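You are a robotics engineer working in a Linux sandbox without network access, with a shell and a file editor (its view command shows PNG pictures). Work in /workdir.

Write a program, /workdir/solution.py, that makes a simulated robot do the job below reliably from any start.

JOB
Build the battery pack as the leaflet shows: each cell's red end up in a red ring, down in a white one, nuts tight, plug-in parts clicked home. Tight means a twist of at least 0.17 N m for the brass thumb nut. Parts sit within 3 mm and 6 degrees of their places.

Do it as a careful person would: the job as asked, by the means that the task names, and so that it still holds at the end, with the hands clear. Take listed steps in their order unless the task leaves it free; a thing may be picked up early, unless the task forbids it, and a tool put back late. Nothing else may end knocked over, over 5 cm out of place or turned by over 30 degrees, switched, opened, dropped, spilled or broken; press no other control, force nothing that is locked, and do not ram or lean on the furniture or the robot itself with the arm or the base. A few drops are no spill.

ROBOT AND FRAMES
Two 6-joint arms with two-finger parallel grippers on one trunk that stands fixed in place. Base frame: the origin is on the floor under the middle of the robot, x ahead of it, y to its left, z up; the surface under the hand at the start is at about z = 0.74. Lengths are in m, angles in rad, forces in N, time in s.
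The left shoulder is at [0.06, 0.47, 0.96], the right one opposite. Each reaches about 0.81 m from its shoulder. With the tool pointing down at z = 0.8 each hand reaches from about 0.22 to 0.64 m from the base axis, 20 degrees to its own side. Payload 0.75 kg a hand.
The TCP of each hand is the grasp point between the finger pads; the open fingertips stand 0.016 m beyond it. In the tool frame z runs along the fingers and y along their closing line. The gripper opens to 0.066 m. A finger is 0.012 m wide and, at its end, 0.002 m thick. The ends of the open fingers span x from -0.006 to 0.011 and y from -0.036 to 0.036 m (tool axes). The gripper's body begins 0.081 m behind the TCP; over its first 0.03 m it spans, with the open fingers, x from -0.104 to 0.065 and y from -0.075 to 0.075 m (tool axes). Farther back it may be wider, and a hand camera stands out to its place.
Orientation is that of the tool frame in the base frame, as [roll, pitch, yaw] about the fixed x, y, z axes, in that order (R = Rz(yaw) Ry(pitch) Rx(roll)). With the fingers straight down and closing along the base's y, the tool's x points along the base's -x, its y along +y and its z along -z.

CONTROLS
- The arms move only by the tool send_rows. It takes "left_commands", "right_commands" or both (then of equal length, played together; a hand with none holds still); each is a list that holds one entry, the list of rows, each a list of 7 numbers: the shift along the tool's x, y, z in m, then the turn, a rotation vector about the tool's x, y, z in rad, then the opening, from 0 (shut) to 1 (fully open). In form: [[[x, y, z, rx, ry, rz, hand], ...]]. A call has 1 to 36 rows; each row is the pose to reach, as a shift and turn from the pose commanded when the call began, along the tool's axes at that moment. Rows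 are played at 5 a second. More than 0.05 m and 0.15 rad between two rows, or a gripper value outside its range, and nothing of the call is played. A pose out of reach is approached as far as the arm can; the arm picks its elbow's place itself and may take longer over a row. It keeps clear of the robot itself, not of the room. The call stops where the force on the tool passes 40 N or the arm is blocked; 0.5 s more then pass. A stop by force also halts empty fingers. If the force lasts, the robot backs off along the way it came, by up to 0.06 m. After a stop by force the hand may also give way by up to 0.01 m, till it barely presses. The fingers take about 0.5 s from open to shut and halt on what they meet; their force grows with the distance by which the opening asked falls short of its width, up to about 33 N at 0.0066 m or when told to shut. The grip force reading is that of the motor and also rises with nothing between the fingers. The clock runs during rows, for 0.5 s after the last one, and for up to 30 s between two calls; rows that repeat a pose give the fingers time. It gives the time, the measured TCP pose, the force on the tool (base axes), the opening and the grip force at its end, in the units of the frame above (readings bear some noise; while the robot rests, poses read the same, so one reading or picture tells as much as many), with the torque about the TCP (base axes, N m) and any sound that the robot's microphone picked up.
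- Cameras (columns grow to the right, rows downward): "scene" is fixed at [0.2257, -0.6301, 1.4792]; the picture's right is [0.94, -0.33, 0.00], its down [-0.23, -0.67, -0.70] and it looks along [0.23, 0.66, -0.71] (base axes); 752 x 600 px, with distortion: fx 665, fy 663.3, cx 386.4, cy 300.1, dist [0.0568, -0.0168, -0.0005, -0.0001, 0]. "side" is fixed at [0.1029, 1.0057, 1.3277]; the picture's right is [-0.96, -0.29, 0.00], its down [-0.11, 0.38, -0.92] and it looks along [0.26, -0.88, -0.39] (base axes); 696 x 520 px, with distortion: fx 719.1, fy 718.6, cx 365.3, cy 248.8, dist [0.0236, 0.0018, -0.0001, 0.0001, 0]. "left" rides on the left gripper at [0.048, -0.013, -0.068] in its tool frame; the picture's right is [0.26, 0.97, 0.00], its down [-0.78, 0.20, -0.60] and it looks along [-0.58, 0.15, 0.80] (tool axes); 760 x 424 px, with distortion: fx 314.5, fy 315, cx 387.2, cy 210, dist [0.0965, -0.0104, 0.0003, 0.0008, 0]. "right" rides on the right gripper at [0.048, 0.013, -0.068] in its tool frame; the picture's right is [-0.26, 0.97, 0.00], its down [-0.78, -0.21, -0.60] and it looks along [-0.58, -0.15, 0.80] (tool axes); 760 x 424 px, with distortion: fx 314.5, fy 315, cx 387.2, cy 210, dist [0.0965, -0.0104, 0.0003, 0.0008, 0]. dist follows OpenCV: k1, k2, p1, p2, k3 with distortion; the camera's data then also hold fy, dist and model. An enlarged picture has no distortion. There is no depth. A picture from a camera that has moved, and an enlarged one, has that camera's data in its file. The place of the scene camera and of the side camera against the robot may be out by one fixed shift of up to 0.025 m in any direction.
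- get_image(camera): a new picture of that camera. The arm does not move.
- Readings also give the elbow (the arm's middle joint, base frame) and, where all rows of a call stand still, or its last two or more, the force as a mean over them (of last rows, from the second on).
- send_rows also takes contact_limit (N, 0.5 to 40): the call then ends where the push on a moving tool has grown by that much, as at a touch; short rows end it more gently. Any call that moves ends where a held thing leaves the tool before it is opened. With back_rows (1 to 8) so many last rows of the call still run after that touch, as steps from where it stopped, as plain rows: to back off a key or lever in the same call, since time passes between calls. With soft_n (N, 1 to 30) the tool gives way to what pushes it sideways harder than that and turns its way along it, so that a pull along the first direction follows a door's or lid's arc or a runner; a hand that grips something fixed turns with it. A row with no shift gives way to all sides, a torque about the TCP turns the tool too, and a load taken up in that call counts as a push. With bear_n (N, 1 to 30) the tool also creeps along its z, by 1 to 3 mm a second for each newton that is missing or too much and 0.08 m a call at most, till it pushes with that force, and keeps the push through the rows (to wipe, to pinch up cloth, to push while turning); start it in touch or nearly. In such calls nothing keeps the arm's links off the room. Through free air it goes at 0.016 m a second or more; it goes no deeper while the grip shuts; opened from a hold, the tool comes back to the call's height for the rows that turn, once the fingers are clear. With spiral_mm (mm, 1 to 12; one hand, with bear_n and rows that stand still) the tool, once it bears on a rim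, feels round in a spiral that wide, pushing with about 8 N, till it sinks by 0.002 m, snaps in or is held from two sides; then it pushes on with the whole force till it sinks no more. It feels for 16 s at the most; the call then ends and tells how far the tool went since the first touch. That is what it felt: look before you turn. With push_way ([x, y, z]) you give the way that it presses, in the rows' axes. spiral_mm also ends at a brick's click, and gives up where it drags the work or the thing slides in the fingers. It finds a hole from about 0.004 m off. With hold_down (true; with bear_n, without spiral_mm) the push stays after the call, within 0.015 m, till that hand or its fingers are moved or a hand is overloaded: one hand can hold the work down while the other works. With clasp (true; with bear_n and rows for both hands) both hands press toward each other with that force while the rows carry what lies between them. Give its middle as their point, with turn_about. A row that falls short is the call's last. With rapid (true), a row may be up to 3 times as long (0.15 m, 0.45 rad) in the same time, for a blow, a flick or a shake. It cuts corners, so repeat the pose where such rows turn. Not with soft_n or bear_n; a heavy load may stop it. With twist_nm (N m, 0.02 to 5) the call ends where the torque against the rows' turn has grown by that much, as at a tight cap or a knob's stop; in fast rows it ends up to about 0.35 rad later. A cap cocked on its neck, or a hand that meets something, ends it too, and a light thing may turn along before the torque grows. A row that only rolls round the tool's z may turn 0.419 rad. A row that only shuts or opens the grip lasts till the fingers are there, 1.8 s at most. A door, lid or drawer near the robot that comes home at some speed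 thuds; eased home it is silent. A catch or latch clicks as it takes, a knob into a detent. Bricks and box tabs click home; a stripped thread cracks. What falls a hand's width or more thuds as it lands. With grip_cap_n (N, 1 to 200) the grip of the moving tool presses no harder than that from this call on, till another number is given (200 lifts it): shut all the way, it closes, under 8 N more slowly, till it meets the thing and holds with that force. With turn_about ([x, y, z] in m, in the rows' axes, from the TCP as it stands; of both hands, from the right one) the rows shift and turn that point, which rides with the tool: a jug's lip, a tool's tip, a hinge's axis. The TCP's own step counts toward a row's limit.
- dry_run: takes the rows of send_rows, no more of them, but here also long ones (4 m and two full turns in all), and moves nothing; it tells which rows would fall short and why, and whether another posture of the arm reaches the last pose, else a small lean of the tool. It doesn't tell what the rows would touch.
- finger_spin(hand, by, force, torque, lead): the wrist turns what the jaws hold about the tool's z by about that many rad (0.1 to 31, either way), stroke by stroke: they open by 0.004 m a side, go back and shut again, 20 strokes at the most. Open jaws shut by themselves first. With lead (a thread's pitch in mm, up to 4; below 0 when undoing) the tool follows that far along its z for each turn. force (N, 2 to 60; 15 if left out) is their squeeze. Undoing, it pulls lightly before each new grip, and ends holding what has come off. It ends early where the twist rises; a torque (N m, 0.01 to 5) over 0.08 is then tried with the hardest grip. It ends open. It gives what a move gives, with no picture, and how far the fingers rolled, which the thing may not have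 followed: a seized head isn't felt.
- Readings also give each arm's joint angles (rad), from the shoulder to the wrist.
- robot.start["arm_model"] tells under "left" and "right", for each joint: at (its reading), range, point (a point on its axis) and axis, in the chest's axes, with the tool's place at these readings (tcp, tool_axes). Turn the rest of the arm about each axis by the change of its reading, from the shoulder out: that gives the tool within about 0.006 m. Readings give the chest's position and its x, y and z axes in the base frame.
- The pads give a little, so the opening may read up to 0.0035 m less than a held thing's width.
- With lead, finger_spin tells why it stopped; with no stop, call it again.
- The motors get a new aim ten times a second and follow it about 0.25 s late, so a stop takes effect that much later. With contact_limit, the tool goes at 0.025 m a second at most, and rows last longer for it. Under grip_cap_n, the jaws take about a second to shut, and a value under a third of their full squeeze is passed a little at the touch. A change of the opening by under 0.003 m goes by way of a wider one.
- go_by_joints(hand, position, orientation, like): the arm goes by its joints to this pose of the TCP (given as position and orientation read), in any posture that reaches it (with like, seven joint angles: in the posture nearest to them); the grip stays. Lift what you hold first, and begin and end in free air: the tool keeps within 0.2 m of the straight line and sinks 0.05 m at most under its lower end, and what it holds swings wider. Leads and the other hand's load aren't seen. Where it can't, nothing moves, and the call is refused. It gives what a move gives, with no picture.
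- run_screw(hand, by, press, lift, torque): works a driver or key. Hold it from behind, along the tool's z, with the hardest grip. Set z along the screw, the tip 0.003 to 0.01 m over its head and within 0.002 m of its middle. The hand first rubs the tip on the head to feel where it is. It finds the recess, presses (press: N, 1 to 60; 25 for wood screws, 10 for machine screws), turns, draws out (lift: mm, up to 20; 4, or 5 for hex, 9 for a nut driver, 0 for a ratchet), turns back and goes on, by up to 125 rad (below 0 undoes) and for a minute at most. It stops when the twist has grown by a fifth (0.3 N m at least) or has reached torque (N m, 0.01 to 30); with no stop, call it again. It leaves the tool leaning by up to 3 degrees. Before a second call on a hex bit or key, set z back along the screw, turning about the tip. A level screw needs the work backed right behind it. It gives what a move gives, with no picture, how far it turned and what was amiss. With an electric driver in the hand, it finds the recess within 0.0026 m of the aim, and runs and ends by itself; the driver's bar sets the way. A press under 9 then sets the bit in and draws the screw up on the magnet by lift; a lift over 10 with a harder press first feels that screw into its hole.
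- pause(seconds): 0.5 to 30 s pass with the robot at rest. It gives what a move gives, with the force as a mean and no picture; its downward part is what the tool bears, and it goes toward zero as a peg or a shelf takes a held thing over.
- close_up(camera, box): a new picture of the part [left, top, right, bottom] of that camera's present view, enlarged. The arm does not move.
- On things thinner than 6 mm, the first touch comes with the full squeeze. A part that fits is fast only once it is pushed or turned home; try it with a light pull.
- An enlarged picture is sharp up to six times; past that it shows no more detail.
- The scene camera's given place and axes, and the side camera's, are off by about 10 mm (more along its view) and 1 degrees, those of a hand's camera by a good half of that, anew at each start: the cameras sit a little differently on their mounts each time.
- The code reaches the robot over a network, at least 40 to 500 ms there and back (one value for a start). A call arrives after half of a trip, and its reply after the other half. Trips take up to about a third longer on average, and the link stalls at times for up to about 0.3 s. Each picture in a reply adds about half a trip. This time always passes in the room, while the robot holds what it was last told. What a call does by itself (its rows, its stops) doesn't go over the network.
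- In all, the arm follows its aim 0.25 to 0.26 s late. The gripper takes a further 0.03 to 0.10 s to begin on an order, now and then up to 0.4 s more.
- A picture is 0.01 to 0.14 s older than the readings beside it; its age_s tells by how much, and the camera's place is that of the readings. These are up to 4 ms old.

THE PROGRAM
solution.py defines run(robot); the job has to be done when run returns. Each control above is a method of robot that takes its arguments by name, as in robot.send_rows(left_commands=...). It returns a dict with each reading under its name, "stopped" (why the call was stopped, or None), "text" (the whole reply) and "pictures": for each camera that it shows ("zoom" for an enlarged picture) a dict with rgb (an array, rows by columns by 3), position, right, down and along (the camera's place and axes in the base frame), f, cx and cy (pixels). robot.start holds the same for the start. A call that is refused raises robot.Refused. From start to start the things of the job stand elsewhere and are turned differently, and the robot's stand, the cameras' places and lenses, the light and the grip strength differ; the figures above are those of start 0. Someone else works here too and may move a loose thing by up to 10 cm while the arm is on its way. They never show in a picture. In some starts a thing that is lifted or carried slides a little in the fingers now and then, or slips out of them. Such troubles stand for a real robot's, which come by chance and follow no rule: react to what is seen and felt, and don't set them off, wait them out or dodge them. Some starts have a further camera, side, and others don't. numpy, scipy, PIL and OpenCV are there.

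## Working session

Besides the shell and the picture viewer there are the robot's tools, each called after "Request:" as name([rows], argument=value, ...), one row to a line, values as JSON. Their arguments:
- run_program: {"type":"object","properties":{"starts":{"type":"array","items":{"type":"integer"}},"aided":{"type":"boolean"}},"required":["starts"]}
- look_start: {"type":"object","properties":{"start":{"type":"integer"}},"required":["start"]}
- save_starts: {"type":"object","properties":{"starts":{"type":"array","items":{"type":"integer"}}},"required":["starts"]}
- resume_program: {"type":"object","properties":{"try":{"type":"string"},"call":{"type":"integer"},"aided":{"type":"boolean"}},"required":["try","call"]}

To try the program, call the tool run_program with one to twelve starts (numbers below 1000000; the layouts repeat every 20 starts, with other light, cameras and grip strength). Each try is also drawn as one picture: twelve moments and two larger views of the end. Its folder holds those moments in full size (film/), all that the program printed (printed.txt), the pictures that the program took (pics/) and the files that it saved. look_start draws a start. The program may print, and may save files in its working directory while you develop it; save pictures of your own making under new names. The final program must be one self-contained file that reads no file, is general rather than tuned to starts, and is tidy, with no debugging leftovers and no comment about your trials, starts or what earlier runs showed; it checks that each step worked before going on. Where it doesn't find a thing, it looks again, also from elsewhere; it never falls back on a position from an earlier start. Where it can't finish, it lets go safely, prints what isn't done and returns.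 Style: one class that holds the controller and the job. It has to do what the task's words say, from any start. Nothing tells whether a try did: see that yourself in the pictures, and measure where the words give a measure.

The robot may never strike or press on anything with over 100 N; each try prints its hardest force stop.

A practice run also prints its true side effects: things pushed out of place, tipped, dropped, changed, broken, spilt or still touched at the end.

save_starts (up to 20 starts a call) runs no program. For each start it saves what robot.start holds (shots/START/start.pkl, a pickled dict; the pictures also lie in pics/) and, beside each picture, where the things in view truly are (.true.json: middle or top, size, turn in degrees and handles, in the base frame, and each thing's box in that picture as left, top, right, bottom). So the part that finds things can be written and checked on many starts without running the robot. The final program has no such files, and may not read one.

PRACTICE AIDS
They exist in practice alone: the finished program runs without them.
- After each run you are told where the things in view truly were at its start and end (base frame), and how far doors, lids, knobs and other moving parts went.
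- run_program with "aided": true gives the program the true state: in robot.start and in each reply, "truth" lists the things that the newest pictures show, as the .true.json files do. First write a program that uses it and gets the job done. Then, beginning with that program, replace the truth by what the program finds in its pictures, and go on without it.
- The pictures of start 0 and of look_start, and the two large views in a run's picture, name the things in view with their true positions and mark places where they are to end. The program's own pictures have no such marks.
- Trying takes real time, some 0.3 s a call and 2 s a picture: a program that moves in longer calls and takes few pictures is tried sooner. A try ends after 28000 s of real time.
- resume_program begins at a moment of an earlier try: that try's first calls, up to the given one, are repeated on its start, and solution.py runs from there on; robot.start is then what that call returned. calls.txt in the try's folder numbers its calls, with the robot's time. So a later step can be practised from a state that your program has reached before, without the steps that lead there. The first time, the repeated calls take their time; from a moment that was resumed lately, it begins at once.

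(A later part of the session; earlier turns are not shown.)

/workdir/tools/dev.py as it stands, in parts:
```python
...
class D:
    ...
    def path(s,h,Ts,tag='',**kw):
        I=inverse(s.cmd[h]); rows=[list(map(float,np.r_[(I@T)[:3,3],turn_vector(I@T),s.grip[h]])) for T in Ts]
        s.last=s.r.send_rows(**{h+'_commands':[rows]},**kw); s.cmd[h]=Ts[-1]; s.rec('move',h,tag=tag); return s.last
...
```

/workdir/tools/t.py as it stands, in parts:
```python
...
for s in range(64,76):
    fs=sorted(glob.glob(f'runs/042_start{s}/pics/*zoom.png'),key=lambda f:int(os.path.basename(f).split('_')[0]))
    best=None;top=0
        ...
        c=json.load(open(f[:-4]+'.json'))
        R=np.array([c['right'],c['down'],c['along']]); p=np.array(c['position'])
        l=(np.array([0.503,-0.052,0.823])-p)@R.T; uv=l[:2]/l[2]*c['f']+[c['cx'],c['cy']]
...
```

```bash
cd /workdir && cat > tools/t2.py <<'E'
import glob,os,cv2,json,numpy as np
ends=dict(zip(range(64,76),(501,480,532,519,482,482,539,516,476,495,505,497)))
tiles=[]
for s,e in ends.items():
    num=lambda f:int(os.path.basename(f).split('_')[0])
    fs=[f for f in sorted(glob.glob(f'runs/042_start{s}/pics/*zoom.png'),key=num) if num(f)<e]
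    f=fs[-2]
    im=cv2.imread(f); h,w=im.shape[:2]; k=min(400/w,330/h)
    im=cv2.resize(im,None,fx=k,fy=k,interpolation=cv2.INTER_AREA)
    t=np.zeros((330,400,3),np.uint8); t[:im.shape[0],:im.shape[1]]=im
    cv2.putText(t,f'{s} '+os.path.basename(f),(4,16),0,0.5,(0,255,255),1)
    tiles.append(t)
cv2.imwrite('v/side042.png',np.vstack([np.hstack(tiles[i:i+4]) for i in (0,4,8)]))
E
python3 tools/t2.py; ls v/side042.png
```

```text
v/side042.png
```

View /workdir/v/side042.png

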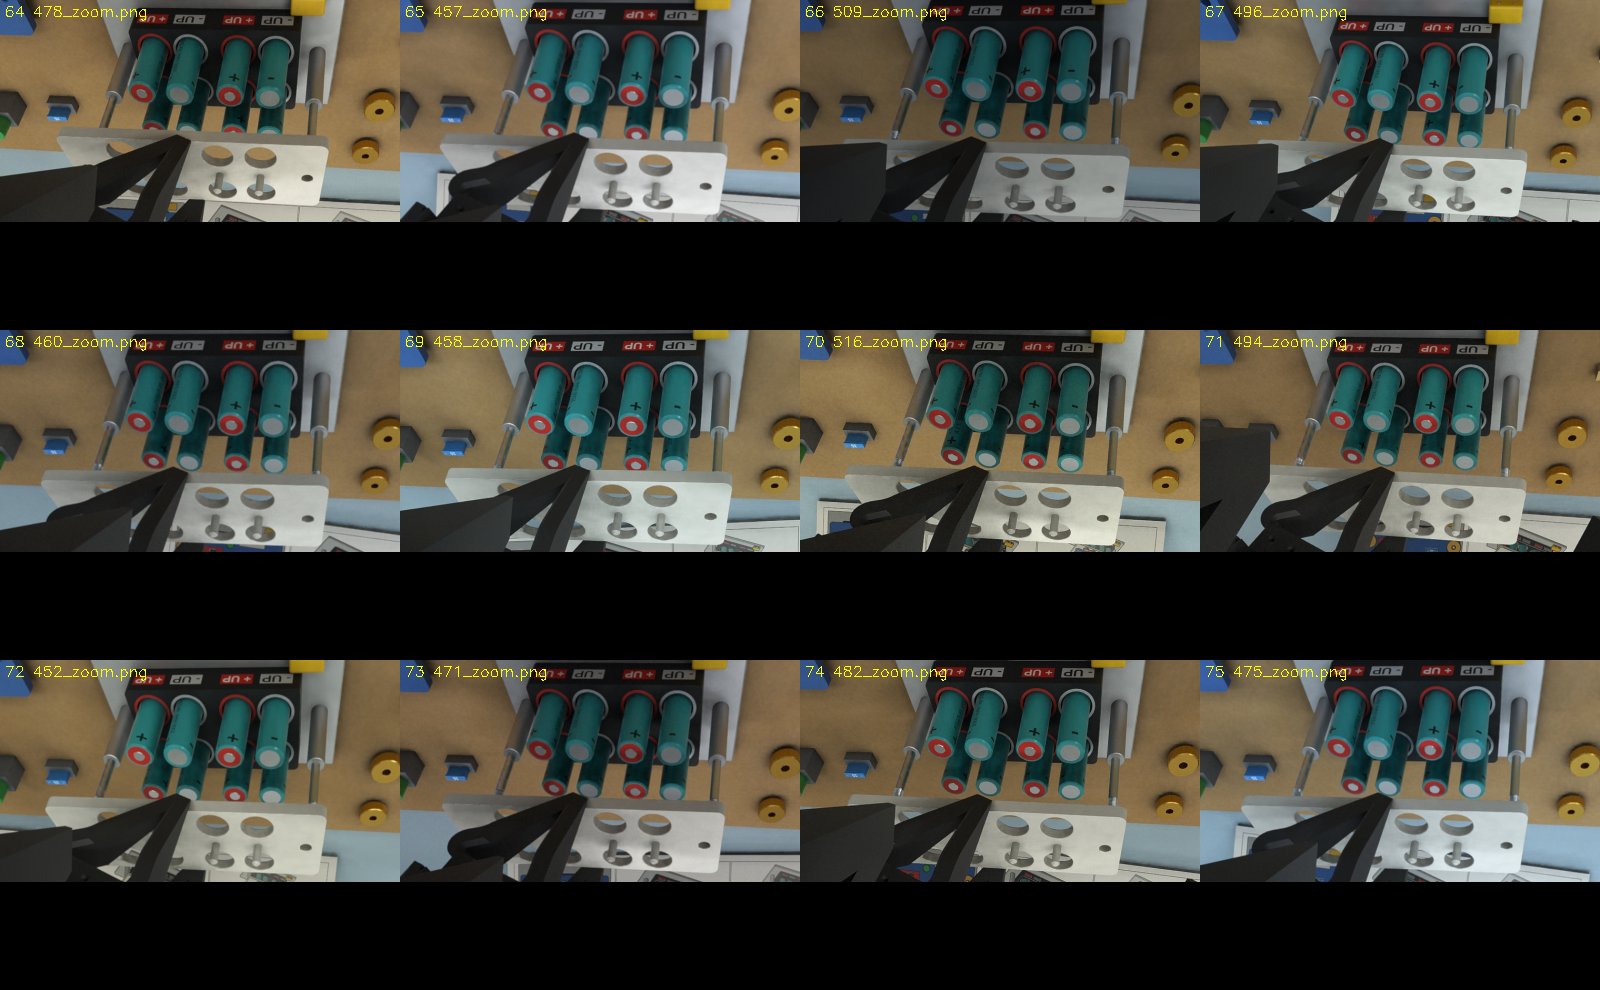

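View /workdir/start0/pics/000_scene.png

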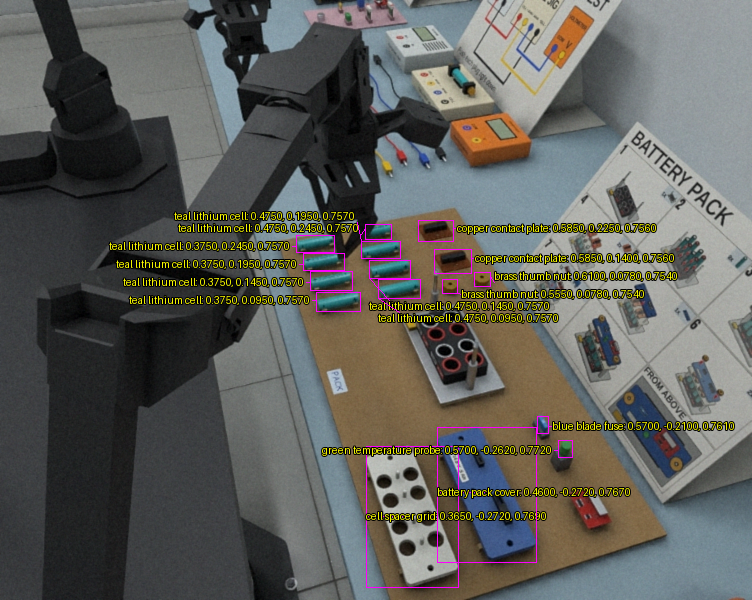

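```bash
cd /workdir && ls shots | head -30; f=$(ls shots/*/pics/*scene*.true.json | head -1); echo $f; python3 -c "
import json,sys
d=json.load(open('$f'))
print(type(d), d.keys() if isinstance(d,dict) else len(d))
t=d if isinstance(d,list) else list(d.values())[0]
for x in (t[0],t[8],t[-1]): print(x)
print([x.get('name') for x in t])
"; grep -l -i "place\|goal\|target" shots/*/pics/*.true.json | head -3
```

```text
0
1
10
11
12
13
14
15
16
17
18
19
2
3
4
5
6
7
8
9
shots/0/pics/000_scene.true.json
<class 'dict'> dict_keys(['time_s', 'things'])Traceback (most recent call last):
  File "<string>", line 6, in <module>
    for x in (t[0],t[8],t[-1]): print(x)
              ~^^^
TypeError: 'float' object is not subscriptable
```

```bash
cd /workdir && cat > tools/t2.py <<'E'
import glob,os,cv2,json,numpy as np
num=lambda f:int(os.path.basename(f).split('_')[0])
tiles=[]
for s,target,lo in ((68,(0.57,-0.21,0.765),900),(73,(0.46,-0.272,0.765),500)):
    fs=[f for f in sorted(glob.glob(f'runs/042_start{s}/pics/*.png'),key=num) if num(f)>lo]
    n=0
    for f in fs:
        c=json.load(open(f[:-4]+'.json')); p=np.array(c['position'])
        if 'zoom' in f and np.linalg.norm(p[:2]-target[:2])<0.14 and p[2]<0.95 and abs(p[1]-target[1])<0.12:
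            im=cv2.imread(f); H,W=im.shape[:2]
            R=np.array([c['right'],c['down'],c['along']])
            l=(np.array(target)-p)@R.T; uv=l[:2]/l[2]*c['f']+[c['cx'],c['cy']]
            if l[2]<0 or (uv<-0.3*np.array([W,H])).any() or (uv>1.3*np.array([W,H])).any(): continue
            print(s,f,p)
            k=min(500/W,380/H); im=cv2.resize(im,None,fx=k,fy=k,interpolation=cv2.INTER_AREA)
            t=np.zeros((380,500,3),np.uint8); t[:im.shape[0],:im.shape[1]]=im
            cv2.putText(t,f'{s} '+os.path.basename(f),(4,16),0,0.5,(0,255,255),1); tiles.append(t)
while len(tiles)%3: tiles.append(np.zeros_like(tiles[0]))
cv2.imwrite('v/tr042.png',np.vstack([np.hstack(tiles[i:i+3]) for i in range(0,len(tiles),3)]))
E
python3 tools/t2.py
```

```text
68 runs/042_start68/pics/1117_zoom.png [ 0.5559 -0.2918  0.8433]
68 runs/042_start68/pics/1130_zoom.png [ 0.5538 -0.2885  0.8431]
68 runs/042_start68/pics/1165_zoom.png [ 0.531  -0.3191  0.8871]
73 runs/042_start73/pics/567_zoom.png [ 0.4425 -0.3536  0.8405]
73 runs/042_start73/pics/579_zoom.png [ 0.4411 -0.356   0.8379]
```

View /workdir/v/tr042.png

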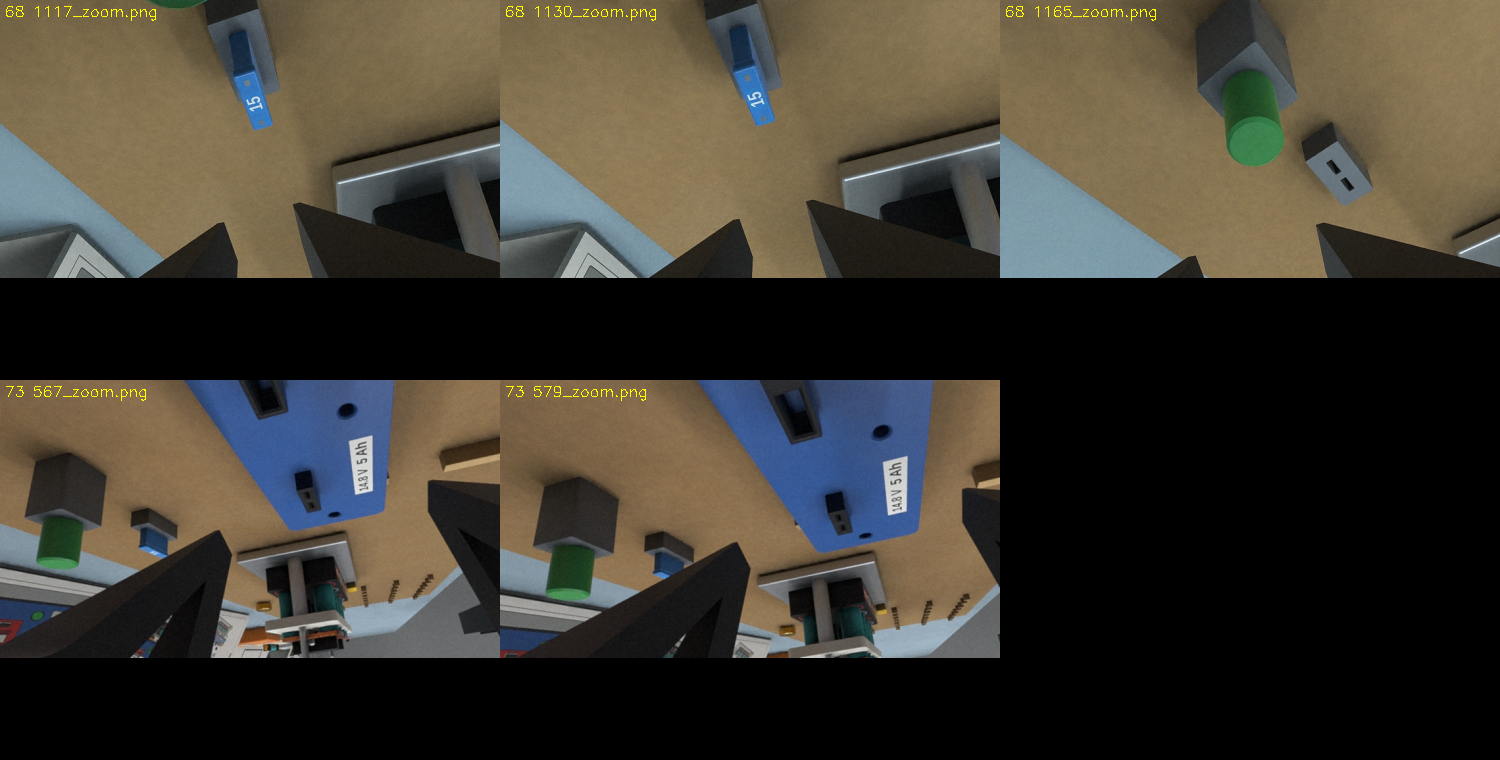

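Request:
run_program(starts=[76,77,78,79,180,281,382,483,5084,6085,7086,8087])

```text
start 76: the program ran to its end; ended at 2136 s after 1074 calls; force stops 0; side effects: none; picture: runs/043_start76/film.png
truly, at the start (base frame, m): teal lithium cell middle [0.375, 0.245, 0.757], turned 90.0 degrees; teal lithium cell middle [0.375, 0.195, 0.757], turned 90.0 degrees; teal lithium cell middle [0.375, 0.145, 0.757], turned 90.0 degrees; teal lithium cell middle [0.375, 0.095, 0.757], turned 90.0 degrees; teal lithium cell middle [0.475, 0.245, 0.757], turned 90.0 degrees; teal lithium cell middle [0.475, 0.195, 0.757], turned 90.0 degrees; teal lithium cell middle [0.475, 0.145, 0.757], turned 90.0 degrees; teal lithium cell middle [0.475, 0.095, 0.757], turned 90.0 degrees; cell spacer grid middle [0.365, -0.272, 0.769], turned -90.0 degrees; copper contact plate middle [0.585, 0.225, 0.756], turned -90.0 degrees; copper contact plate middle [0.585, 0.14, 0.756], turned -90.0 degrees; battery pack cover middle [0.46, -0.272, 0.767], turned -90.0 degrees; brass thumb nut middle [0.555, 0.078, 0.754], turned 90.0 degrees; brass thumb nut middle [0.61, 0.078, 0.754], turned 90.0 degrees; green temperature probe middle [0.57, -0.262, 0.772], turned -90.0 degrees; blue blade fuse middle [0.57, -0.21, 0.761], turned -90.0 degrees
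truly, at the end (base frame, m): teal lithium cell middle [0.483, -0.068, 0.791], turned 135.0 degrees; teal lithium cell middle [0.483, -0.034, 0.791], turned 134.0 degrees; teal lithium cell middle [0.484, -0.008, 0.791], turned -45.0 degrees; teal lithium cell middle [0.518, -0.009, 0.791], turned 136.0 degrees; teal lithium cell middle [0.483, -0.094, 0.791], turned -179.0 degrees; teal lithium cell middle [0.517, -0.095, 0.79], turned -45.0 degrees; teal lithium cell middle [0.517, -0.068, 0.791], turned 135.0 degrees; teal lithium cell middle [0.517, -0.035, 0.791], turned -45.0 degrees; cell spacer grid middle [0.5, -0.051, 0.821], turned 89.0 degrees; copper contact plate middle [0.501, -0.081, 0.831], turned 89.0 degrees; copper contact plate middle [0.501, -0.021, 0.831], turned -91.0 degrees; battery pack cover middle [0.501, -0.052, 0.847], turned -91.0 degrees; brass thumb nut middle [0.501, 0.02, 0.853], turned -104.0 degrees; brass thumb nut middle [0.5, -0.124, 0.852], turned 39.0 degrees; green temperature probe middle [0.487, -0.052, 0.843], turned -66.0 degrees; blue blade fuse middle [0.509, -0.016, 0.858], turned -91.0 degrees
Trouble: the plate slipped from the fingers.
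Trouble: the fingers missed the fuse.
The pack is built.

start 77: the program ran to its end; ended at 2140 s after 1020 calls; force stops 0; side effects: none; picture: runs/043_start77/film.png
truly, at the start (base frame, m): teal lithium cell middle [0.375, 0.245, 0.757], turned 90.0 degrees; teal lithium cell middle [0.375, 0.195, 0.757], turned 90.0 degrees; teal lithium cell middle [0.375, 0.145, 0.757], turned 90.0 degrees; teal lithium cell middle [0.375, 0.095, 0.757], turned 90.0 degrees; teal lithium cell middle [0.475, 0.245, 0.757], turned 90.0 degrees; teal lithium cell middle [0.475, 0.195, 0.757], turned 90.0 degrees; teal lithium cell middle [0.475, 0.145, 0.757], turned 90.0 degrees; teal lithium cell middle [0.475, 0.095, 0.757], turned 90.0 degrees; cell spacer grid middle [0.365, -0.272, 0.769], turned -90.0 degrees; copper contact plate middle [0.585, 0.225, 0.756], turned -90.0 degrees; copper contact plate middle [0.585, 0.14, 0.756], turned -90.0 degrees; battery pack cover middle [0.46, -0.272, 0.767], turned -90.0 degrees; brass thumb nut middle [0.555, 0.078, 0.754], turned 90.0 degrees; brass thumb nut middle [0.61, 0.078, 0.754], turned 90.0 degrees; green temperature probe middle [0.57, -0.262, 0.772], turned -90.0 degrees; blue blade fuse middle [0.57, -0.21, 0.761], turned -90.0 degrees
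truly, at the end (base frame, m): teal lithium cell middle [0.489, -0.071, 0.791], turned 136.0 degrees; teal lithium cell middle [0.489, -0.037, 0.791], turned 152.0 degrees; teal lithium cell middle [0.488, -0.011, 0.791], turned -42.0 degrees; teal lithium cell middle [0.522, -0.01, 0.791], turned 151.0 degrees; teal lithium cell middle [0.49, -0.097, 0.791], turned 180.0 degrees; teal lithium cell middle [0.524, -0.096, 0.79], turned -43.0 degrees; teal lithium cell middle [0.523, -0.07, 0.791], turned 152.0 degrees; teal lithium cell middle [0.522, -0.036, 0.791], turned -45.0 degrees; cell spacer grid middle [0.506, -0.053, 0.821], turned 91.0 degrees; copper contact plate middle [0.507, -0.083, 0.831], turned 91.0 degrees; copper contact plate middle [0.505, -0.023, 0.831], turned -88.0 degrees; battery pack cover middle [0.506, -0.054, 0.847], turned -89.0 degrees; brass thumb nut middle [0.504, 0.019, 0.853], turned 136.0 degrees; brass thumb nut middle [0.507, -0.125, 0.852], turned -19.0 degrees; green temperature probe middle [0.492, -0.054, 0.843], turned -64.0 degrees; blue blade fuse middle [0.513, -0.017, 0.858], turned -89.0 degrees
Trouble: the cell slipped from the fingers.
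The pack is built.

start 78: the program ran to its end; ended at 2464 s after 1175 calls; force stops 0; side effects: pack probe is still touched; picture: runs/043_start78/film.png
truly, at the start (base frame, m): teal lithium cell middle [0.375, 0.245, 0.757], turned 90.0 degrees; teal lithium cell middle [0.375, 0.195, 0.757], turned 90.0 degrees; teal lithium cell middle [0.375, 0.145, 0.757], turned 90.0 degrees; teal lithium cell middle [0.375, 0.095, 0.757], turned 90.0 degrees; teal lithium cell middle [0.475, 0.245, 0.757], turned 90.0 degrees; teal lithium cell middle [0.475, 0.195, 0.757], turned 90.0 degrees; teal lithium cell middle [0.475, 0.145, 0.757], turned 90.0 degrees; teal lithium cell middle [0.475, 0.095, 0.757], turned 90.0 degrees; cell spacer grid middle [0.365, -0.272, 0.769], turned -90.0 degrees; copper contact plate middle [0.585, 0.225, 0.756], turned -90.0 degrees; copper contact plate middle [0.585, 0.14, 0.756], turned -90.0 degrees; battery pack cover middle [0.46, -0.272, 0.767], turned -90.0 degrees; brass thumb nut middle [0.555, 0.078, 0.754], turned 90.0 degrees; brass thumb nut middle [0.61, 0.078, 0.754], turned 90.0 degrees; green temperature probe middle [0.57, -0.262, 0.772], turned -90.0 degrees; blue blade fuse middle [0.57, -0.21, 0.761], turned -90.0 degrees
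truly, at the end (base frame, m): teal lithium cell middle [0.486, -0.069, 0.791], turned 136.0 degrees; teal lithium cell middle [0.487, -0.035, 0.791], turned 136.0 degrees; teal lithium cell middle [0.487, -0.009, 0.791], turned -42.0 degrees; teal lithium cell middle [0.521, -0.009, 0.791], turned 136.0 degrees; teal lithium cell middle [0.486, -0.095, 0.791], turned 178.0 degrees; teal lithium cell middle [0.52, -0.095, 0.79], turned -30.0 degrees; teal lithium cell middle [0.52, -0.069, 0.791], turned 134.0 degrees; teal lithium cell middle [0.521, -0.035, 0.791], turned -46.0 degrees; cell spacer grid middle [0.504, -0.052, 0.821], turned 90.0 degrees; copper contact plate middle [0.504, -0.082, 0.831], turned 89.0 degrees; copper contact plate middle [0.504, -0.022, 0.831], turned -89.0 degrees; battery pack cover middle [0.504, -0.052, 0.847], turned -90.0 degrees; brass thumb nut middle [0.504, 0.02, 0.853], turned -154.0 degrees; brass thumb nut middle [0.503, -0.124, 0.852], turned -37.0 degrees; green temperature probe middle [0.361, 0.011, 0.934], turned -22.0 degrees; blue blade fuse middle [0.512, -0.017, 0.858], turned -90.0 degrees
Trouble: the probe does not go in.
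Trouble: the right hand was held up.
Trouble: the right hand was held up.
Trouble: the right hand was held up.
Trouble: the right hand was held up.
Trouble: the right hand was held up.
Trouble: the right hand was held up.
Trouble: the right hand was held up.
Stopped because the right hand was held up.
The right hand is not drawn back because the right hand was held up.
Not done: probe not set in

start 79: the program ran to its end; ended at 2174 s after 1085 calls; force stops 0; side effects: none; picture: runs/043_start79/film.png
truly, at the start (base frame, m): teal lithium cell middle [0.375, 0.245, 0.757], turned 90.0 degrees; teal lithium cell middle [0.375, 0.195, 0.757], turned 90.0 degrees; teal lithium cell middle [0.375, 0.145, 0.757], turned 90.0 degrees; teal lithium cell middle [0.375, 0.095, 0.757], turned 90.0 degrees; teal lithium cell middle [0.475, 0.245, 0.757], turned 90.0 degrees; teal lithium cell middle [0.475, 0.195, 0.757], turned 90.0 degrees; teal lithium cell middle [0.475, 0.145, 0.757], turned 90.0 degrees; teal lithium cell middle [0.475, 0.095, 0.757], turned 90.0 degrees; cell spacer grid middle [0.365, -0.272, 0.769], turned -90.0 degrees; copper contact plate middle [0.585, 0.225, 0.756], turned -90.0 degrees; copper contact plate middle [0.585, 0.14, 0.756], turned -90.0 degrees; battery pack cover middle [0.46, -0.272, 0.767], turned -90.0 degrees; brass thumb nut middle [0.555, 0.078, 0.754], turned 90.0 degrees; brass thumb nut middle [0.61, 0.078, 0.754], turned 90.0 degrees; green temperature probe middle [0.57, -0.262, 0.772], turned -90.0 degrees; blue blade fuse middle [0.57, -0.21, 0.761], turned -90.0 degrees
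truly, at the end (base frame, m): teal lithium cell middle [0.487, -0.067, 0.791], turned 137.0 degrees; teal lithium cell middle [0.488, -0.033, 0.791], turned 135.0 degrees; teal lithium cell middle [0.488, -0.007, 0.791], turned -44.0 degrees; teal lithium cell middle [0.522, -0.007, 0.791], turned 133.0 degrees; teal lithium cell middle [0.487, -0.093, 0.791], turned 178.0 degrees; teal lithium cell middle [0.521, -0.093, 0.79], turned -46.0 degrees; teal lithium cell middle [0.521, -0.067, 0.791], turned 134.0 degrees; teal lithium cell middle [0.522, -0.033, 0.791], turned -45.0 degrees; cell spacer grid middle [0.505, -0.05, 0.821], turned 89.0 degrees; copper contact plate middle [0.504, -0.08, 0.831], turned 89.0 degrees; copper contact plate middle [0.505, -0.02, 0.831], turned -90.0 degrees; battery pack cover middle [0.505, -0.051, 0.847], turned -91.0 degrees; brass thumb nut middle [0.505, 0.022, 0.853], turned -173.0 degrees; brass thumb nut middle [0.504, -0.122, 0.852], turned 82.0 degrees; green temperature probe middle [0.491, -0.05, 0.843], turned -53.0 degrees; blue blade fuse middle [0.513, -0.014, 0.858], turned -91.0 degrees
Trouble: the fingers did not get round the plate.
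The pack is built.

start 180: the program ran to its end; ended at 2121 s after 1078 calls; force stops 0; side effects: none; picture: runs/043_start180/film.png
truly, at the start (base frame, m): teal lithium cell middle [0.375, 0.245, 0.757], turned 90.0 degrees; teal lithium cell middle [0.375, 0.195, 0.757], turned 90.0 degrees; teal lithium cell middle [0.375, 0.145, 0.757], turned 90.0 degrees; teal lithium cell middle [0.375, 0.095, 0.757], turned 90.0 degrees; teal lithium cell middle [0.475, 0.245, 0.757], turned 90.0 degrees; teal lithium cell middle [0.475, 0.195, 0.757], turned 90.0 degrees; teal lithium cell middle [0.475, 0.145, 0.757], turned 90.0 degrees; teal lithium cell middle [0.475, 0.095, 0.757], turned 90.0 degrees; cell spacer grid middle [0.365, -0.272, 0.769], turned -90.0 degrees; copper contact plate middle [0.585, 0.225, 0.756], turned -90.0 degrees; copper contact plate middle [0.585, 0.14, 0.756], turned -90.0 degrees; battery pack cover middle [0.46, -0.272, 0.767], turned -90.0 degrees; brass thumb nut middle [0.555, 0.078, 0.754], turned 90.0 degrees; brass thumb nut middle [0.61, 0.078, 0.754], turned 90.0 degrees; green temperature probe middle [0.57, -0.262, 0.772], turned -90.0 degrees; blue blade fuse middle [0.57, -0.21, 0.761], turned -90.0 degrees
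truly, at the end (base frame, m): teal lithium cell middle [0.488, -0.068, 0.791], turned 135.0 degrees; teal lithium cell middle [0.49, -0.034, 0.791], turned 148.0 degrees; teal lithium cell middle [0.49, -0.008, 0.791], turned -44.0 degrees; teal lithium cell middle [0.524, -0.009, 0.791], turned 135.0 degrees; teal lithium cell middle [0.487, -0.094, 0.791], turned 178.0 degrees; teal lithium cell middle [0.521, -0.095, 0.79], turned 132.0 degrees; teal lithium cell middle [0.522, -0.069, 0.791], turned 148.0 degrees; teal lithium cell middle [0.523, -0.035, 0.791], turned -46.0 degrees; cell spacer grid middle [0.506, -0.052, 0.821], turned 88.0 degrees; copper contact plate middle [0.505, -0.082, 0.831], turned 88.0 degrees; copper contact plate middle [0.507, -0.021, 0.831], turned -92.0 degrees; battery pack cover middle [0.506, -0.052, 0.847], turned -92.0 degrees; brass thumb nut middle [0.509, 0.02, 0.853], turned -171.0 degrees; brass thumb nut middle [0.503, -0.123, 0.852], turned 116.0 degrees; green temperature probe middle [0.492, -0.051, 0.843], turned -69.0 degrees; blue blade fuse middle [0.516, -0.016, 0.858], turned -92.0 degrees
Trouble: the cell slipped from the fingers.
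The pack is built.

start 281: the program ran to its end; ended at 2459 s after 1163 calls; force stops 0; side effects: none; picture: runs/043_start281/film.png
truly, at the start (base frame, m): teal lithium cell middle [0.375, 0.245, 0.757], turned 90.0 degrees; teal lithium cell middle [0.375, 0.195, 0.757], turned 90.0 degrees; teal lithium cell middle [0.375, 0.145, 0.757], turned 90.0 degrees; teal lithium cell middle [0.375, 0.095, 0.757], turned 90.0 degrees; teal lithium cell middle [0.475, 0.245, 0.757], turned 90.0 degrees; teal lithium cell middle [0.475, 0.195, 0.757], turned 90.0 degrees; teal lithium cell middle [0.475, 0.145, 0.757], turned 90.0 degrees; teal lithium cell middle [0.475, 0.095, 0.757], turned 90.0 degrees; cell spacer grid middle [0.365, -0.272, 0.769], turned -90.0 degrees; copper contact plate middle [0.585, 0.225, 0.756], turned -90.0 degrees; copper contact plate middle [0.585, 0.14, 0.756], turned -90.0 degrees; battery pack cover middle [0.46, -0.272, 0.767], turned -90.0 degrees; brass thumb nut middle [0.555, 0.078, 0.754], turned 90.0 degrees; brass thumb nut middle [0.61, 0.078, 0.754], turned 90.0 degrees; green temperature probe middle [0.57, -0.262, 0.772], turned -90.0 degrees; blue blade fuse middle [0.57, -0.21, 0.761], turned -90.0 degrees
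truly, at the end (base frame, m): teal lithium cell middle [0.489, -0.065, 0.791], turned 135.0 degrees; teal lithium cell middle [0.488, -0.031, 0.791], turned 135.0 degrees; teal lithium cell middle [0.488, -0.005, 0.791], turned -43.0 degrees; teal lithium cell middle [0.522, -0.005, 0.791], turned 138.0 degrees; teal lithium cell middle [0.489, -0.091, 0.791], turned 178.0 degrees; teal lithium cell middle [0.522, -0.091, 0.79], turned -23.0 degrees; teal lithium cell middle [0.522, -0.065, 0.791], turned 135.0 degrees; teal lithium cell middle [0.522, -0.031, 0.791], turned -44.0 degrees; cell spacer grid middle [0.506, -0.048, 0.821], turned 90.0 degrees; copper contact plate middle [0.506, -0.078, 0.831], turned 89.0 degrees; copper contact plate middle [0.505, -0.018, 0.831], turned -90.0 degrees; battery pack cover middle [0.506, -0.048, 0.847], turned -90.0 degrees; brass thumb nut middle [0.505, 0.024, 0.853], turned -141.0 degrees; brass thumb nut middle [0.505, -0.12, 0.852], turned -44.0 degrees; green temperature probe middle [0.492, -0.048, 0.843], turned -52.0 degrees; blue blade fuse middle [0.514, -0.012, 0.858], turned -90.0 degrees
Trouble: the cell slipped from the fingers.
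Trouble: the plate slipped from the fingers.
Trouble: the fingers missed the fuse.
Trouble: the fingers missed the fuse.
Trouble: the fingers missed the fuse.
The pack is built.

start 382: the program ran to its end; ended at 1222 s after 570 calls; force stops 0; side effects: none; picture: runs/043_start382/film.png
truly, at the start (base frame, m): teal lithium cell middle [0.375, 0.245, 0.757], turned 90.0 degrees; teal lithium cell middle [0.375, 0.195, 0.757], turned 90.0 degrees; teal lithium cell middle [0.375, 0.145, 0.757], turned 90.0 degrees; teal lithium cell middle [0.375, 0.095, 0.757], turned 90.0 degrees; teal lithium cell middle [0.475, 0.245, 0.757], turned 90.0 degrees; teal lithium cell middle [0.475, 0.195, 0.757], turned 90.0 degrees; teal lithium cell middle [0.475, 0.145, 0.757], turned 90.0 degrees; teal lithium cell middle [0.475, 0.095, 0.757], turned 90.0 degrees; cell spacer grid middle [0.365, -0.272, 0.769], turned -90.0 degrees; copper contact plate middle [0.585, 0.225, 0.756], turned -90.0 degrees; copper contact plate middle [0.585, 0.14, 0.756], turned -90.0 degrees; battery pack cover middle [0.46, -0.272, 0.767], turned -90.0 degrees; brass thumb nut middle [0.555, 0.078, 0.754], turned 90.0 degrees; brass thumb nut middle [0.61, 0.078, 0.754], turned 90.0 degrees; green temperature probe middle [0.57, -0.262, 0.772], turned -90.0 degrees; blue blade fuse middle [0.57, -0.21, 0.761], turned -90.0 degrees
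truly, at the end (base frame, m): teal lithium cell middle [0.488, -0.066, 0.791], turned 135.0 degrees; teal lithium cell middle [0.488, -0.032, 0.791], turned 135.0 degrees; teal lithium cell middle [0.488, -0.006, 0.791], turned -45.0 degrees; teal lithium cell middle [0.522, -0.006, 0.791], turned 135.0 degrees; teal lithium cell middle [0.488, -0.092, 0.791], turned -180.0 degrees; teal lithium cell middle [0.522, -0.092, 0.791], turned -46.0 degrees; teal lithium cell middle [0.522, -0.066, 0.791], turned 135.0 degrees; teal lithium cell middle [0.522, -0.032, 0.791], turned -45.0 degrees; cell spacer grid middle [0.505, -0.049, 0.821], turned 90.0 degrees; copper contact plate middle [0.505, -0.079, 0.831], turned 91.0 degrees; copper contact plate middle [0.506, -0.019, 0.831], turned -90.0 degrees; battery pack cover middle [0.505, -0.049, 0.847], turned -90.0 degrees; brass thumb nut middle [0.596, 0.013, 0.754], turned 79.0 degrees; brass thumb nut middle [0.61, 0.078, 0.754], turned 90.0 degrees; green temperature probe middle [0.57, -0.262, 0.772], turned -90.0 degrees; blue blade fuse middle [0.57, -0.21, 0.761], turned -90.0 degrees
Trouble: the nut is not where it was.
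Trouble: the nut is out of reach.
Trouble: the nut is out of reach.
Trouble: the nut is out of reach.
Trouble: the nut is out of reach.
Trouble: the nut is out of reach.
Trouble: the nut is out of reach.
Trouble: the nut is out of reach.
Stopped because the nut is out of reach.
Not done: nut not set in, nut not set in, board not set in, fuse not set in, probe not set in

start 483: the program ran to its end; ended at 911 s after 485 calls; force stops 0; side effects: none; picture: runs/043_start483/film.png
truly, at the start (base frame, m): teal lithium cell middle [0.375, 0.245, 0.757], turned 90.0 degrees; teal lithium cell middle [0.375, 0.195, 0.757], turned 90.0 degrees; teal lithium cell middle [0.375, 0.145, 0.757], turned 90.0 degrees; teal lithium cell middle [0.375, 0.095, 0.757], turned 90.0 degrees; teal lithium cell middle [0.475, 0.245, 0.757], turned 90.0 degrees; teal lithium cell middle [0.475, 0.195, 0.757], turned 90.0 degrees; teal lithium cell middle [0.475, 0.145, 0.757], turned 90.0 degrees; teal lithium cell middle [0.475, 0.095, 0.757], turned 90.0 degrees; cell spacer grid middle [0.365, -0.272, 0.769], turned -90.0 degrees; copper contact plate middle [0.585, 0.225, 0.756], turned -90.0 degrees; copper contact plate middle [0.585, 0.14, 0.756], turned -90.0 degrees; battery pack cover middle [0.46, -0.272, 0.767], turned -90.0 degrees; brass thumb nut middle [0.555, 0.078, 0.754], turned 90.0 degrees; brass thumb nut middle [0.61, 0.078, 0.754], turned 90.0 degrees; green temperature probe middle [0.57, -0.262, 0.772], turned -90.0 degrees; blue blade fuse middle [0.57, -0.21, 0.761], turned -90.0 degrees
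truly, at the end (base frame, m): teal lithium cell middle [0.488, -0.066, 0.791], turned 134.0 degrees; teal lithium cell middle [0.488, -0.032, 0.791], turned 134.0 degrees; teal lithium cell middle [0.488, -0.006, 0.791], turned -45.0 degrees; teal lithium cell middle [0.522, -0.006, 0.791], turned 133.0 degrees; teal lithium cell middle [0.442, 0.148, 0.757], turned -90.0 degrees; teal lithium cell middle [0.522, -0.092, 0.791], turned -44.0 degrees; teal lithium cell middle [0.522, -0.066, 0.791], turned 135.0 degrees; teal lithium cell middle [0.522, -0.032, 0.791], turned -43.0 degrees; cell spacer grid middle [0.365, -0.272, 0.769], turned -90.0 degrees; copper contact plate middle [0.585, 0.226, 0.756], turned -90.0 degrees; copper contact plate middle [0.585, 0.141, 0.756], turned -90.0 degrees; battery pack cover middle [0.46, -0.271, 0.767], turned -90.0 degrees; brass thumb nut middle [0.555, 0.079, 0.754], turned 90.0 degrees; brass thumb nut middle [0.61, 0.079, 0.754], turned 90.0 degrees; green temperature probe middle [0.57, -0.26, 0.772], turned -90.0 degrees; blue blade fuse middle [0.57, -0.208, 0.761], turned -90.0 degrees
Trouble: the cell slipped from the fingers.
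Trouble: the fingers missed the cell.
Trouble: the fingers missed the cell.
Trouble: the fingers missed the cell.
Trouble: the fingers missed the cell.
Trouble: the fingers missed the cell.
Trouble: the fingers missed the cell.
Trouble: the fingers missed the cell.
Stopped because the fingers missed the cell.
Not done: cell not set in, grid not set in, plate not set in, plate not set in, cover not set in, nut not set in, nut not set in, board not set in, fuse not set in, probe not set in

start 5084: the program ran to its end; ended at 2190 s after 1054 calls; force stops 0; side effects: none; picture: runs/043_start5084/film.png
truly, at the start (base frame, m): teal lithium cell middle [0.375, 0.245, 0.757], turned 90.0 degrees; teal lithium cell middle [0.375, 0.195, 0.757], turned 90.0 degrees; teal lithium cell middle [0.375, 0.145, 0.757], turned 90.0 degrees; teal lithium cell middle [0.375, 0.095, 0.757], turned 90.0 degrees; teal lithium cell middle [0.475, 0.245, 0.757], turned 90.0 degrees; teal lithium cell middle [0.475, 0.195, 0.757], turned 90.0 degrees; teal lithium cell middle [0.475, 0.145, 0.757], turned 90.0 degrees; teal lithium cell middle [0.475, 0.095, 0.757], turned 90.0 degrees; cell spacer grid middle [0.365, -0.272, 0.769], turned -90.0 degrees; copper contact plate middle [0.585, 0.225, 0.756], turned -90.0 degrees; copper contact plate middle [0.585, 0.14, 0.756], turned -90.0 degrees; battery pack cover middle [0.46, -0.272, 0.767], turned -90.0 degrees; brass thumb nut middle [0.555, 0.078, 0.754], turned 90.0 degrees; brass thumb nut middle [0.61, 0.078, 0.754], turned 90.0 degrees; green temperature probe middle [0.57, -0.262, 0.772], turned -90.0 degrees; blue blade fuse middle [0.57, -0.21, 0.761], turned -90.0 degrees
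truly, at the end (base frame, m): teal lithium cell middle [0.49, -0.068, 0.791], turned 135.0 degrees; teal lithium cell middle [0.491, -0.035, 0.791], turned 136.0 degrees; teal lithium cell middle [0.49, -0.009, 0.791], turned -45.0 degrees; teal lithium cell middle [0.524, -0.009, 0.791], turned 151.0 degrees; teal lithium cell middle [0.491, -0.095, 0.791], turned 178.0 degrees; teal lithium cell middle [0.524, -0.095, 0.79], turned -33.0 degrees; teal lithium cell middle [0.524, -0.069, 0.791], turned 135.0 degrees; teal lithium cell middle [0.524, -0.035, 0.791], turned -45.0 degrees; cell spacer grid middle [0.508, -0.052, 0.821], turned 90.0 degrees; copper contact plate middle [0.508, -0.081, 0.831], turned 89.0 degrees; copper contact plate middle [0.508, -0.021, 0.831], turned -90.0 degrees; battery pack cover middle [0.508, -0.052, 0.847], turned -90.0 degrees; brass thumb nut middle [0.507, -0.124, 0.852], turned 4.0 degrees; brass thumb nut middle [0.507, 0.02, 0.853], turned 178.0 degrees; green temperature probe middle [0.494, -0.052, 0.843], turned -67.0 degrees; blue blade fuse middle [0.516, -0.015, 0.858], turned -90.0 degrees
Trouble: the nut is not where it was.
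The pack is built.

start 6085: the program ran to its end; ended at 2349 s after 1055 calls; force stops 0; side effects: none; picture: runs/043_start6085/film.png
truly, at the start (base frame, m): teal lithium cell middle [0.375, 0.245, 0.757], turned 90.0 degrees; teal lithium cell middle [0.375, 0.195, 0.757], turned 90.0 degrees; teal lithium cell middle [0.375, 0.145, 0.757], turned 90.0 degrees; teal lithium cell middle [0.375, 0.095, 0.757], turned 90.0 degrees; teal lithium cell middle [0.475, 0.245, 0.757], turned 90.0 degrees; teal lithium cell middle [0.475, 0.195, 0.757], turned 90.0 degrees; teal lithium cell middle [0.475, 0.145, 0.757], turned 90.0 degrees; teal lithium cell middle [0.475, 0.095, 0.757], turned 90.0 degrees; cell spacer grid middle [0.365, -0.272, 0.769], turned -90.0 degrees; copper contact plate middle [0.585, 0.225, 0.756], turned -90.0 degrees; copper contact plate middle [0.585, 0.14, 0.756], turned -90.0 degrees; battery pack cover middle [0.46, -0.272, 0.767], turned -90.0 degrees; brass thumb nut middle [0.555, 0.078, 0.754], turned 90.0 degrees; brass thumb nut middle [0.61, 0.078, 0.754], turned 90.0 degrees; green temperature probe middle [0.57, -0.262, 0.772], turned -90.0 degrees; blue blade fuse middle [0.57, -0.21, 0.761], turned -90.0 degrees
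truly, at the end (base frame, m): teal lithium cell middle [0.48, -0.071, 0.791], turned 133.0 degrees; teal lithium cell middle [0.482, -0.037, 0.791], turned 115.0 degrees; teal lithium cell middle [0.483, -0.011, 0.791], turned -47.0 degrees; teal lithium cell middle [0.517, -0.013, 0.791], turned 133.0 degrees; teal lithium cell middle [0.479, -0.097, 0.791], turned 177.0 degrees; teal lithium cell middle [0.513, -0.099, 0.79], turned -48.0 degrees; teal lithium cell middle [0.514, -0.073, 0.791], turned 133.0 degrees; teal lithium cell middle [0.516, -0.039, 0.791], turned -48.0 degrees; cell spacer grid middle [0.498, -0.055, 0.821], turned 87.0 degrees; copper contact plate middle [0.497, -0.084, 0.831], turned 87.0 degrees; copper contact plate middle [0.499, -0.025, 0.831], turned -93.0 degrees; battery pack cover middle [0.498, -0.056, 0.847], turned -93.0 degrees; brass thumb nut middle [0.502, 0.017, 0.853], turned 164.0 degrees; brass thumb nut middle [0.495, -0.127, 0.852], turned 49.0 degrees; green temperature probe middle [0.484, -0.055, 0.843], turned 7.0 degrees; blue blade fuse middle [0.508, -0.02, 0.858], turned -93.0 degrees
Trouble: the cell slipped from the fingers.
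The pack is built.

start 7086: the program ran to its end; ended at 2299 s after 1061 calls; force stops 0; side effects: none; picture: runs/043_start7086/film.png
truly, at the start (base frame, m): teal lithium cell middle [0.375, 0.245, 0.757], turned 90.0 degrees; teal lithium cell middle [0.375, 0.195, 0.757], turned 90.0 degrees; teal lithium cell middle [0.375, 0.145, 0.757], turned 90.0 degrees; teal lithium cell middle [0.375, 0.095, 0.757], turned 90.0 degrees; teal lithium cell middle [0.475, 0.245, 0.757], turned 90.0 degrees; teal lithium cell middle [0.475, 0.195, 0.757], turned 90.0 degrees; teal lithium cell middle [0.475, 0.145, 0.757], turned 90.0 degrees; teal lithium cell middle [0.475, 0.095, 0.757], turned 90.0 degrees; cell spacer grid middle [0.365, -0.272, 0.769], turned -90.0 degrees; copper contact plate middle [0.585, 0.225, 0.756], turned -90.0 degrees; copper contact plate middle [0.585, 0.14, 0.756], turned -90.0 degrees; battery pack cover middle [0.46, -0.272, 0.767], turned -90.0 degrees; brass thumb nut middle [0.555, 0.078, 0.754], turned 90.0 degrees; brass thumb nut middle [0.61, 0.078, 0.754], turned 90.0 degrees; green temperature probe middle [0.57, -0.262, 0.772], turned -90.0 degrees; blue blade fuse middle [0.57, -0.21, 0.761], turned -90.0 degrees
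truly, at the end (base frame, m): teal lithium cell middle [0.491, -0.068, 0.791], turned 134.0 degrees; teal lithium cell middle [0.492, -0.034, 0.791], turned 134.0 degrees; teal lithium cell middle [0.492, -0.008, 0.791], turned -31.0 degrees; teal lithium cell middle [0.526, -0.008, 0.791], turned 149.0 degrees; teal lithium cell middle [0.49, -0.094, 0.79], turned 177.0 degrees; teal lithium cell middle [0.524, -0.094, 0.79], turned -33.0 degrees; teal lithium cell middle [0.525, -0.068, 0.791], turned 135.0 degrees; teal lithium cell middle [0.526, -0.035, 0.791], turned -47.0 degrees; cell spacer grid middle [0.508, -0.051, 0.821], turned 89.0 degrees; copper contact plate middle [0.508, -0.082, 0.831], turned -92.0 degrees; copper contact plate middle [0.509, -0.021, 0.831], turned -93.0 degrees; battery pack cover middle [0.508, -0.051, 0.847], turned -91.0 degrees; brass thumb nut middle [0.51, 0.021, 0.853], turned 170.0 degrees; brass thumb nut middle [0.507, -0.123, 0.852], turned 74.0 degrees; green temperature probe middle [0.494, -0.051, 0.843], turned 24.0 degrees; blue blade fuse middle [0.517, -0.015, 0.858], turned -91.0 degrees
The pack is built.

start 8087: the program ran to its end; ended at 2017 s after 980 calls; force stops 0; side effects: none; picture: runs/043_start8087/film.png
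truly, at the start (base frame, m): teal lithium cell middle [0.375, 0.245, 0.757], turned 90.0 degrees; teal lithium cell middle [0.375, 0.195, 0.757], turned 90.0 degrees; teal lithium cell middle [0.375, 0.145, 0.757], turned 90.0 degrees; teal lithium cell middle [0.375, 0.095, 0.757], turned 90.0 degrees; teal lithium cell middle [0.475, 0.245, 0.757], turned 90.0 degrees; teal lithium cell middle [0.475, 0.195, 0.757], turned 90.0 degrees; teal lithium cell middle [0.475, 0.145, 0.757], turned 90.0 degrees; teal lithium cell middle [0.475, 0.095, 0.757], turned 90.0 degrees; cell spacer grid middle [0.365, -0.272, 0.769], turned -90.0 degrees; copper contact plate middle [0.585, 0.225, 0.756], turned -90.0 degrees; copper contact plate middle [0.585, 0.14, 0.756], turned -90.0 degrees; battery pack cover middle [0.46, -0.272, 0.767], turned -90.0 degrees; brass thumb nut middle [0.555, 0.078, 0.754], turned 90.0 degrees; brass thumb nut middle [0.61, 0.078, 0.754], turned 90.0 degrees; green temperature probe middle [0.57, -0.262, 0.772], turned -90.0 degrees; blue blade fuse middle [0.57, -0.21, 0.761], turned -90.0 degrees
truly, at the end (base frame, m): teal lithium cell middle [0.488, -0.066, 0.791], turned 135.0 degrees; teal lithium cell middle [0.488, -0.033, 0.791], turned 134.0 degrees; teal lithium cell middle [0.488, -0.007, 0.791], turned -63.0 degrees; teal lithium cell middle [0.522, -0.007, 0.791], turned 135.0 degrees; teal lithium cell middle [0.488, -0.092, 0.791], turned -180.0 degrees; teal lithium cell middle [0.522, -0.093, 0.79], turned -44.0 degrees; teal lithium cell middle [0.522, -0.067, 0.791], turned 134.0 degrees; teal lithium cell middle [0.522, -0.033, 0.791], turned -43.0 degrees; cell spacer grid middle [0.505, -0.05, 0.821], turned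 90.0 degrees; copper contact plate middle [0.505, -0.079, 0.831], turned 89.0 degrees; copper contact plate middle [0.505, -0.019, 0.831], turned -91.0 degrees; battery pack cover middle [0.505, -0.05, 0.847], turned -90.0 degrees; brass thumb nut middle [0.505, 0.022, 0.853], turned -160.0 degrees; brass thumb nut middle [0.505, -0.122, 0.852], turned -12.0 degrees; green temperature probe middle [0.491, -0.05, 0.843], turned -66.0 degrees; blue blade fuse middle [0.514, -0.013, 0.858], turned -90.0 degrees
The pack is built.
```

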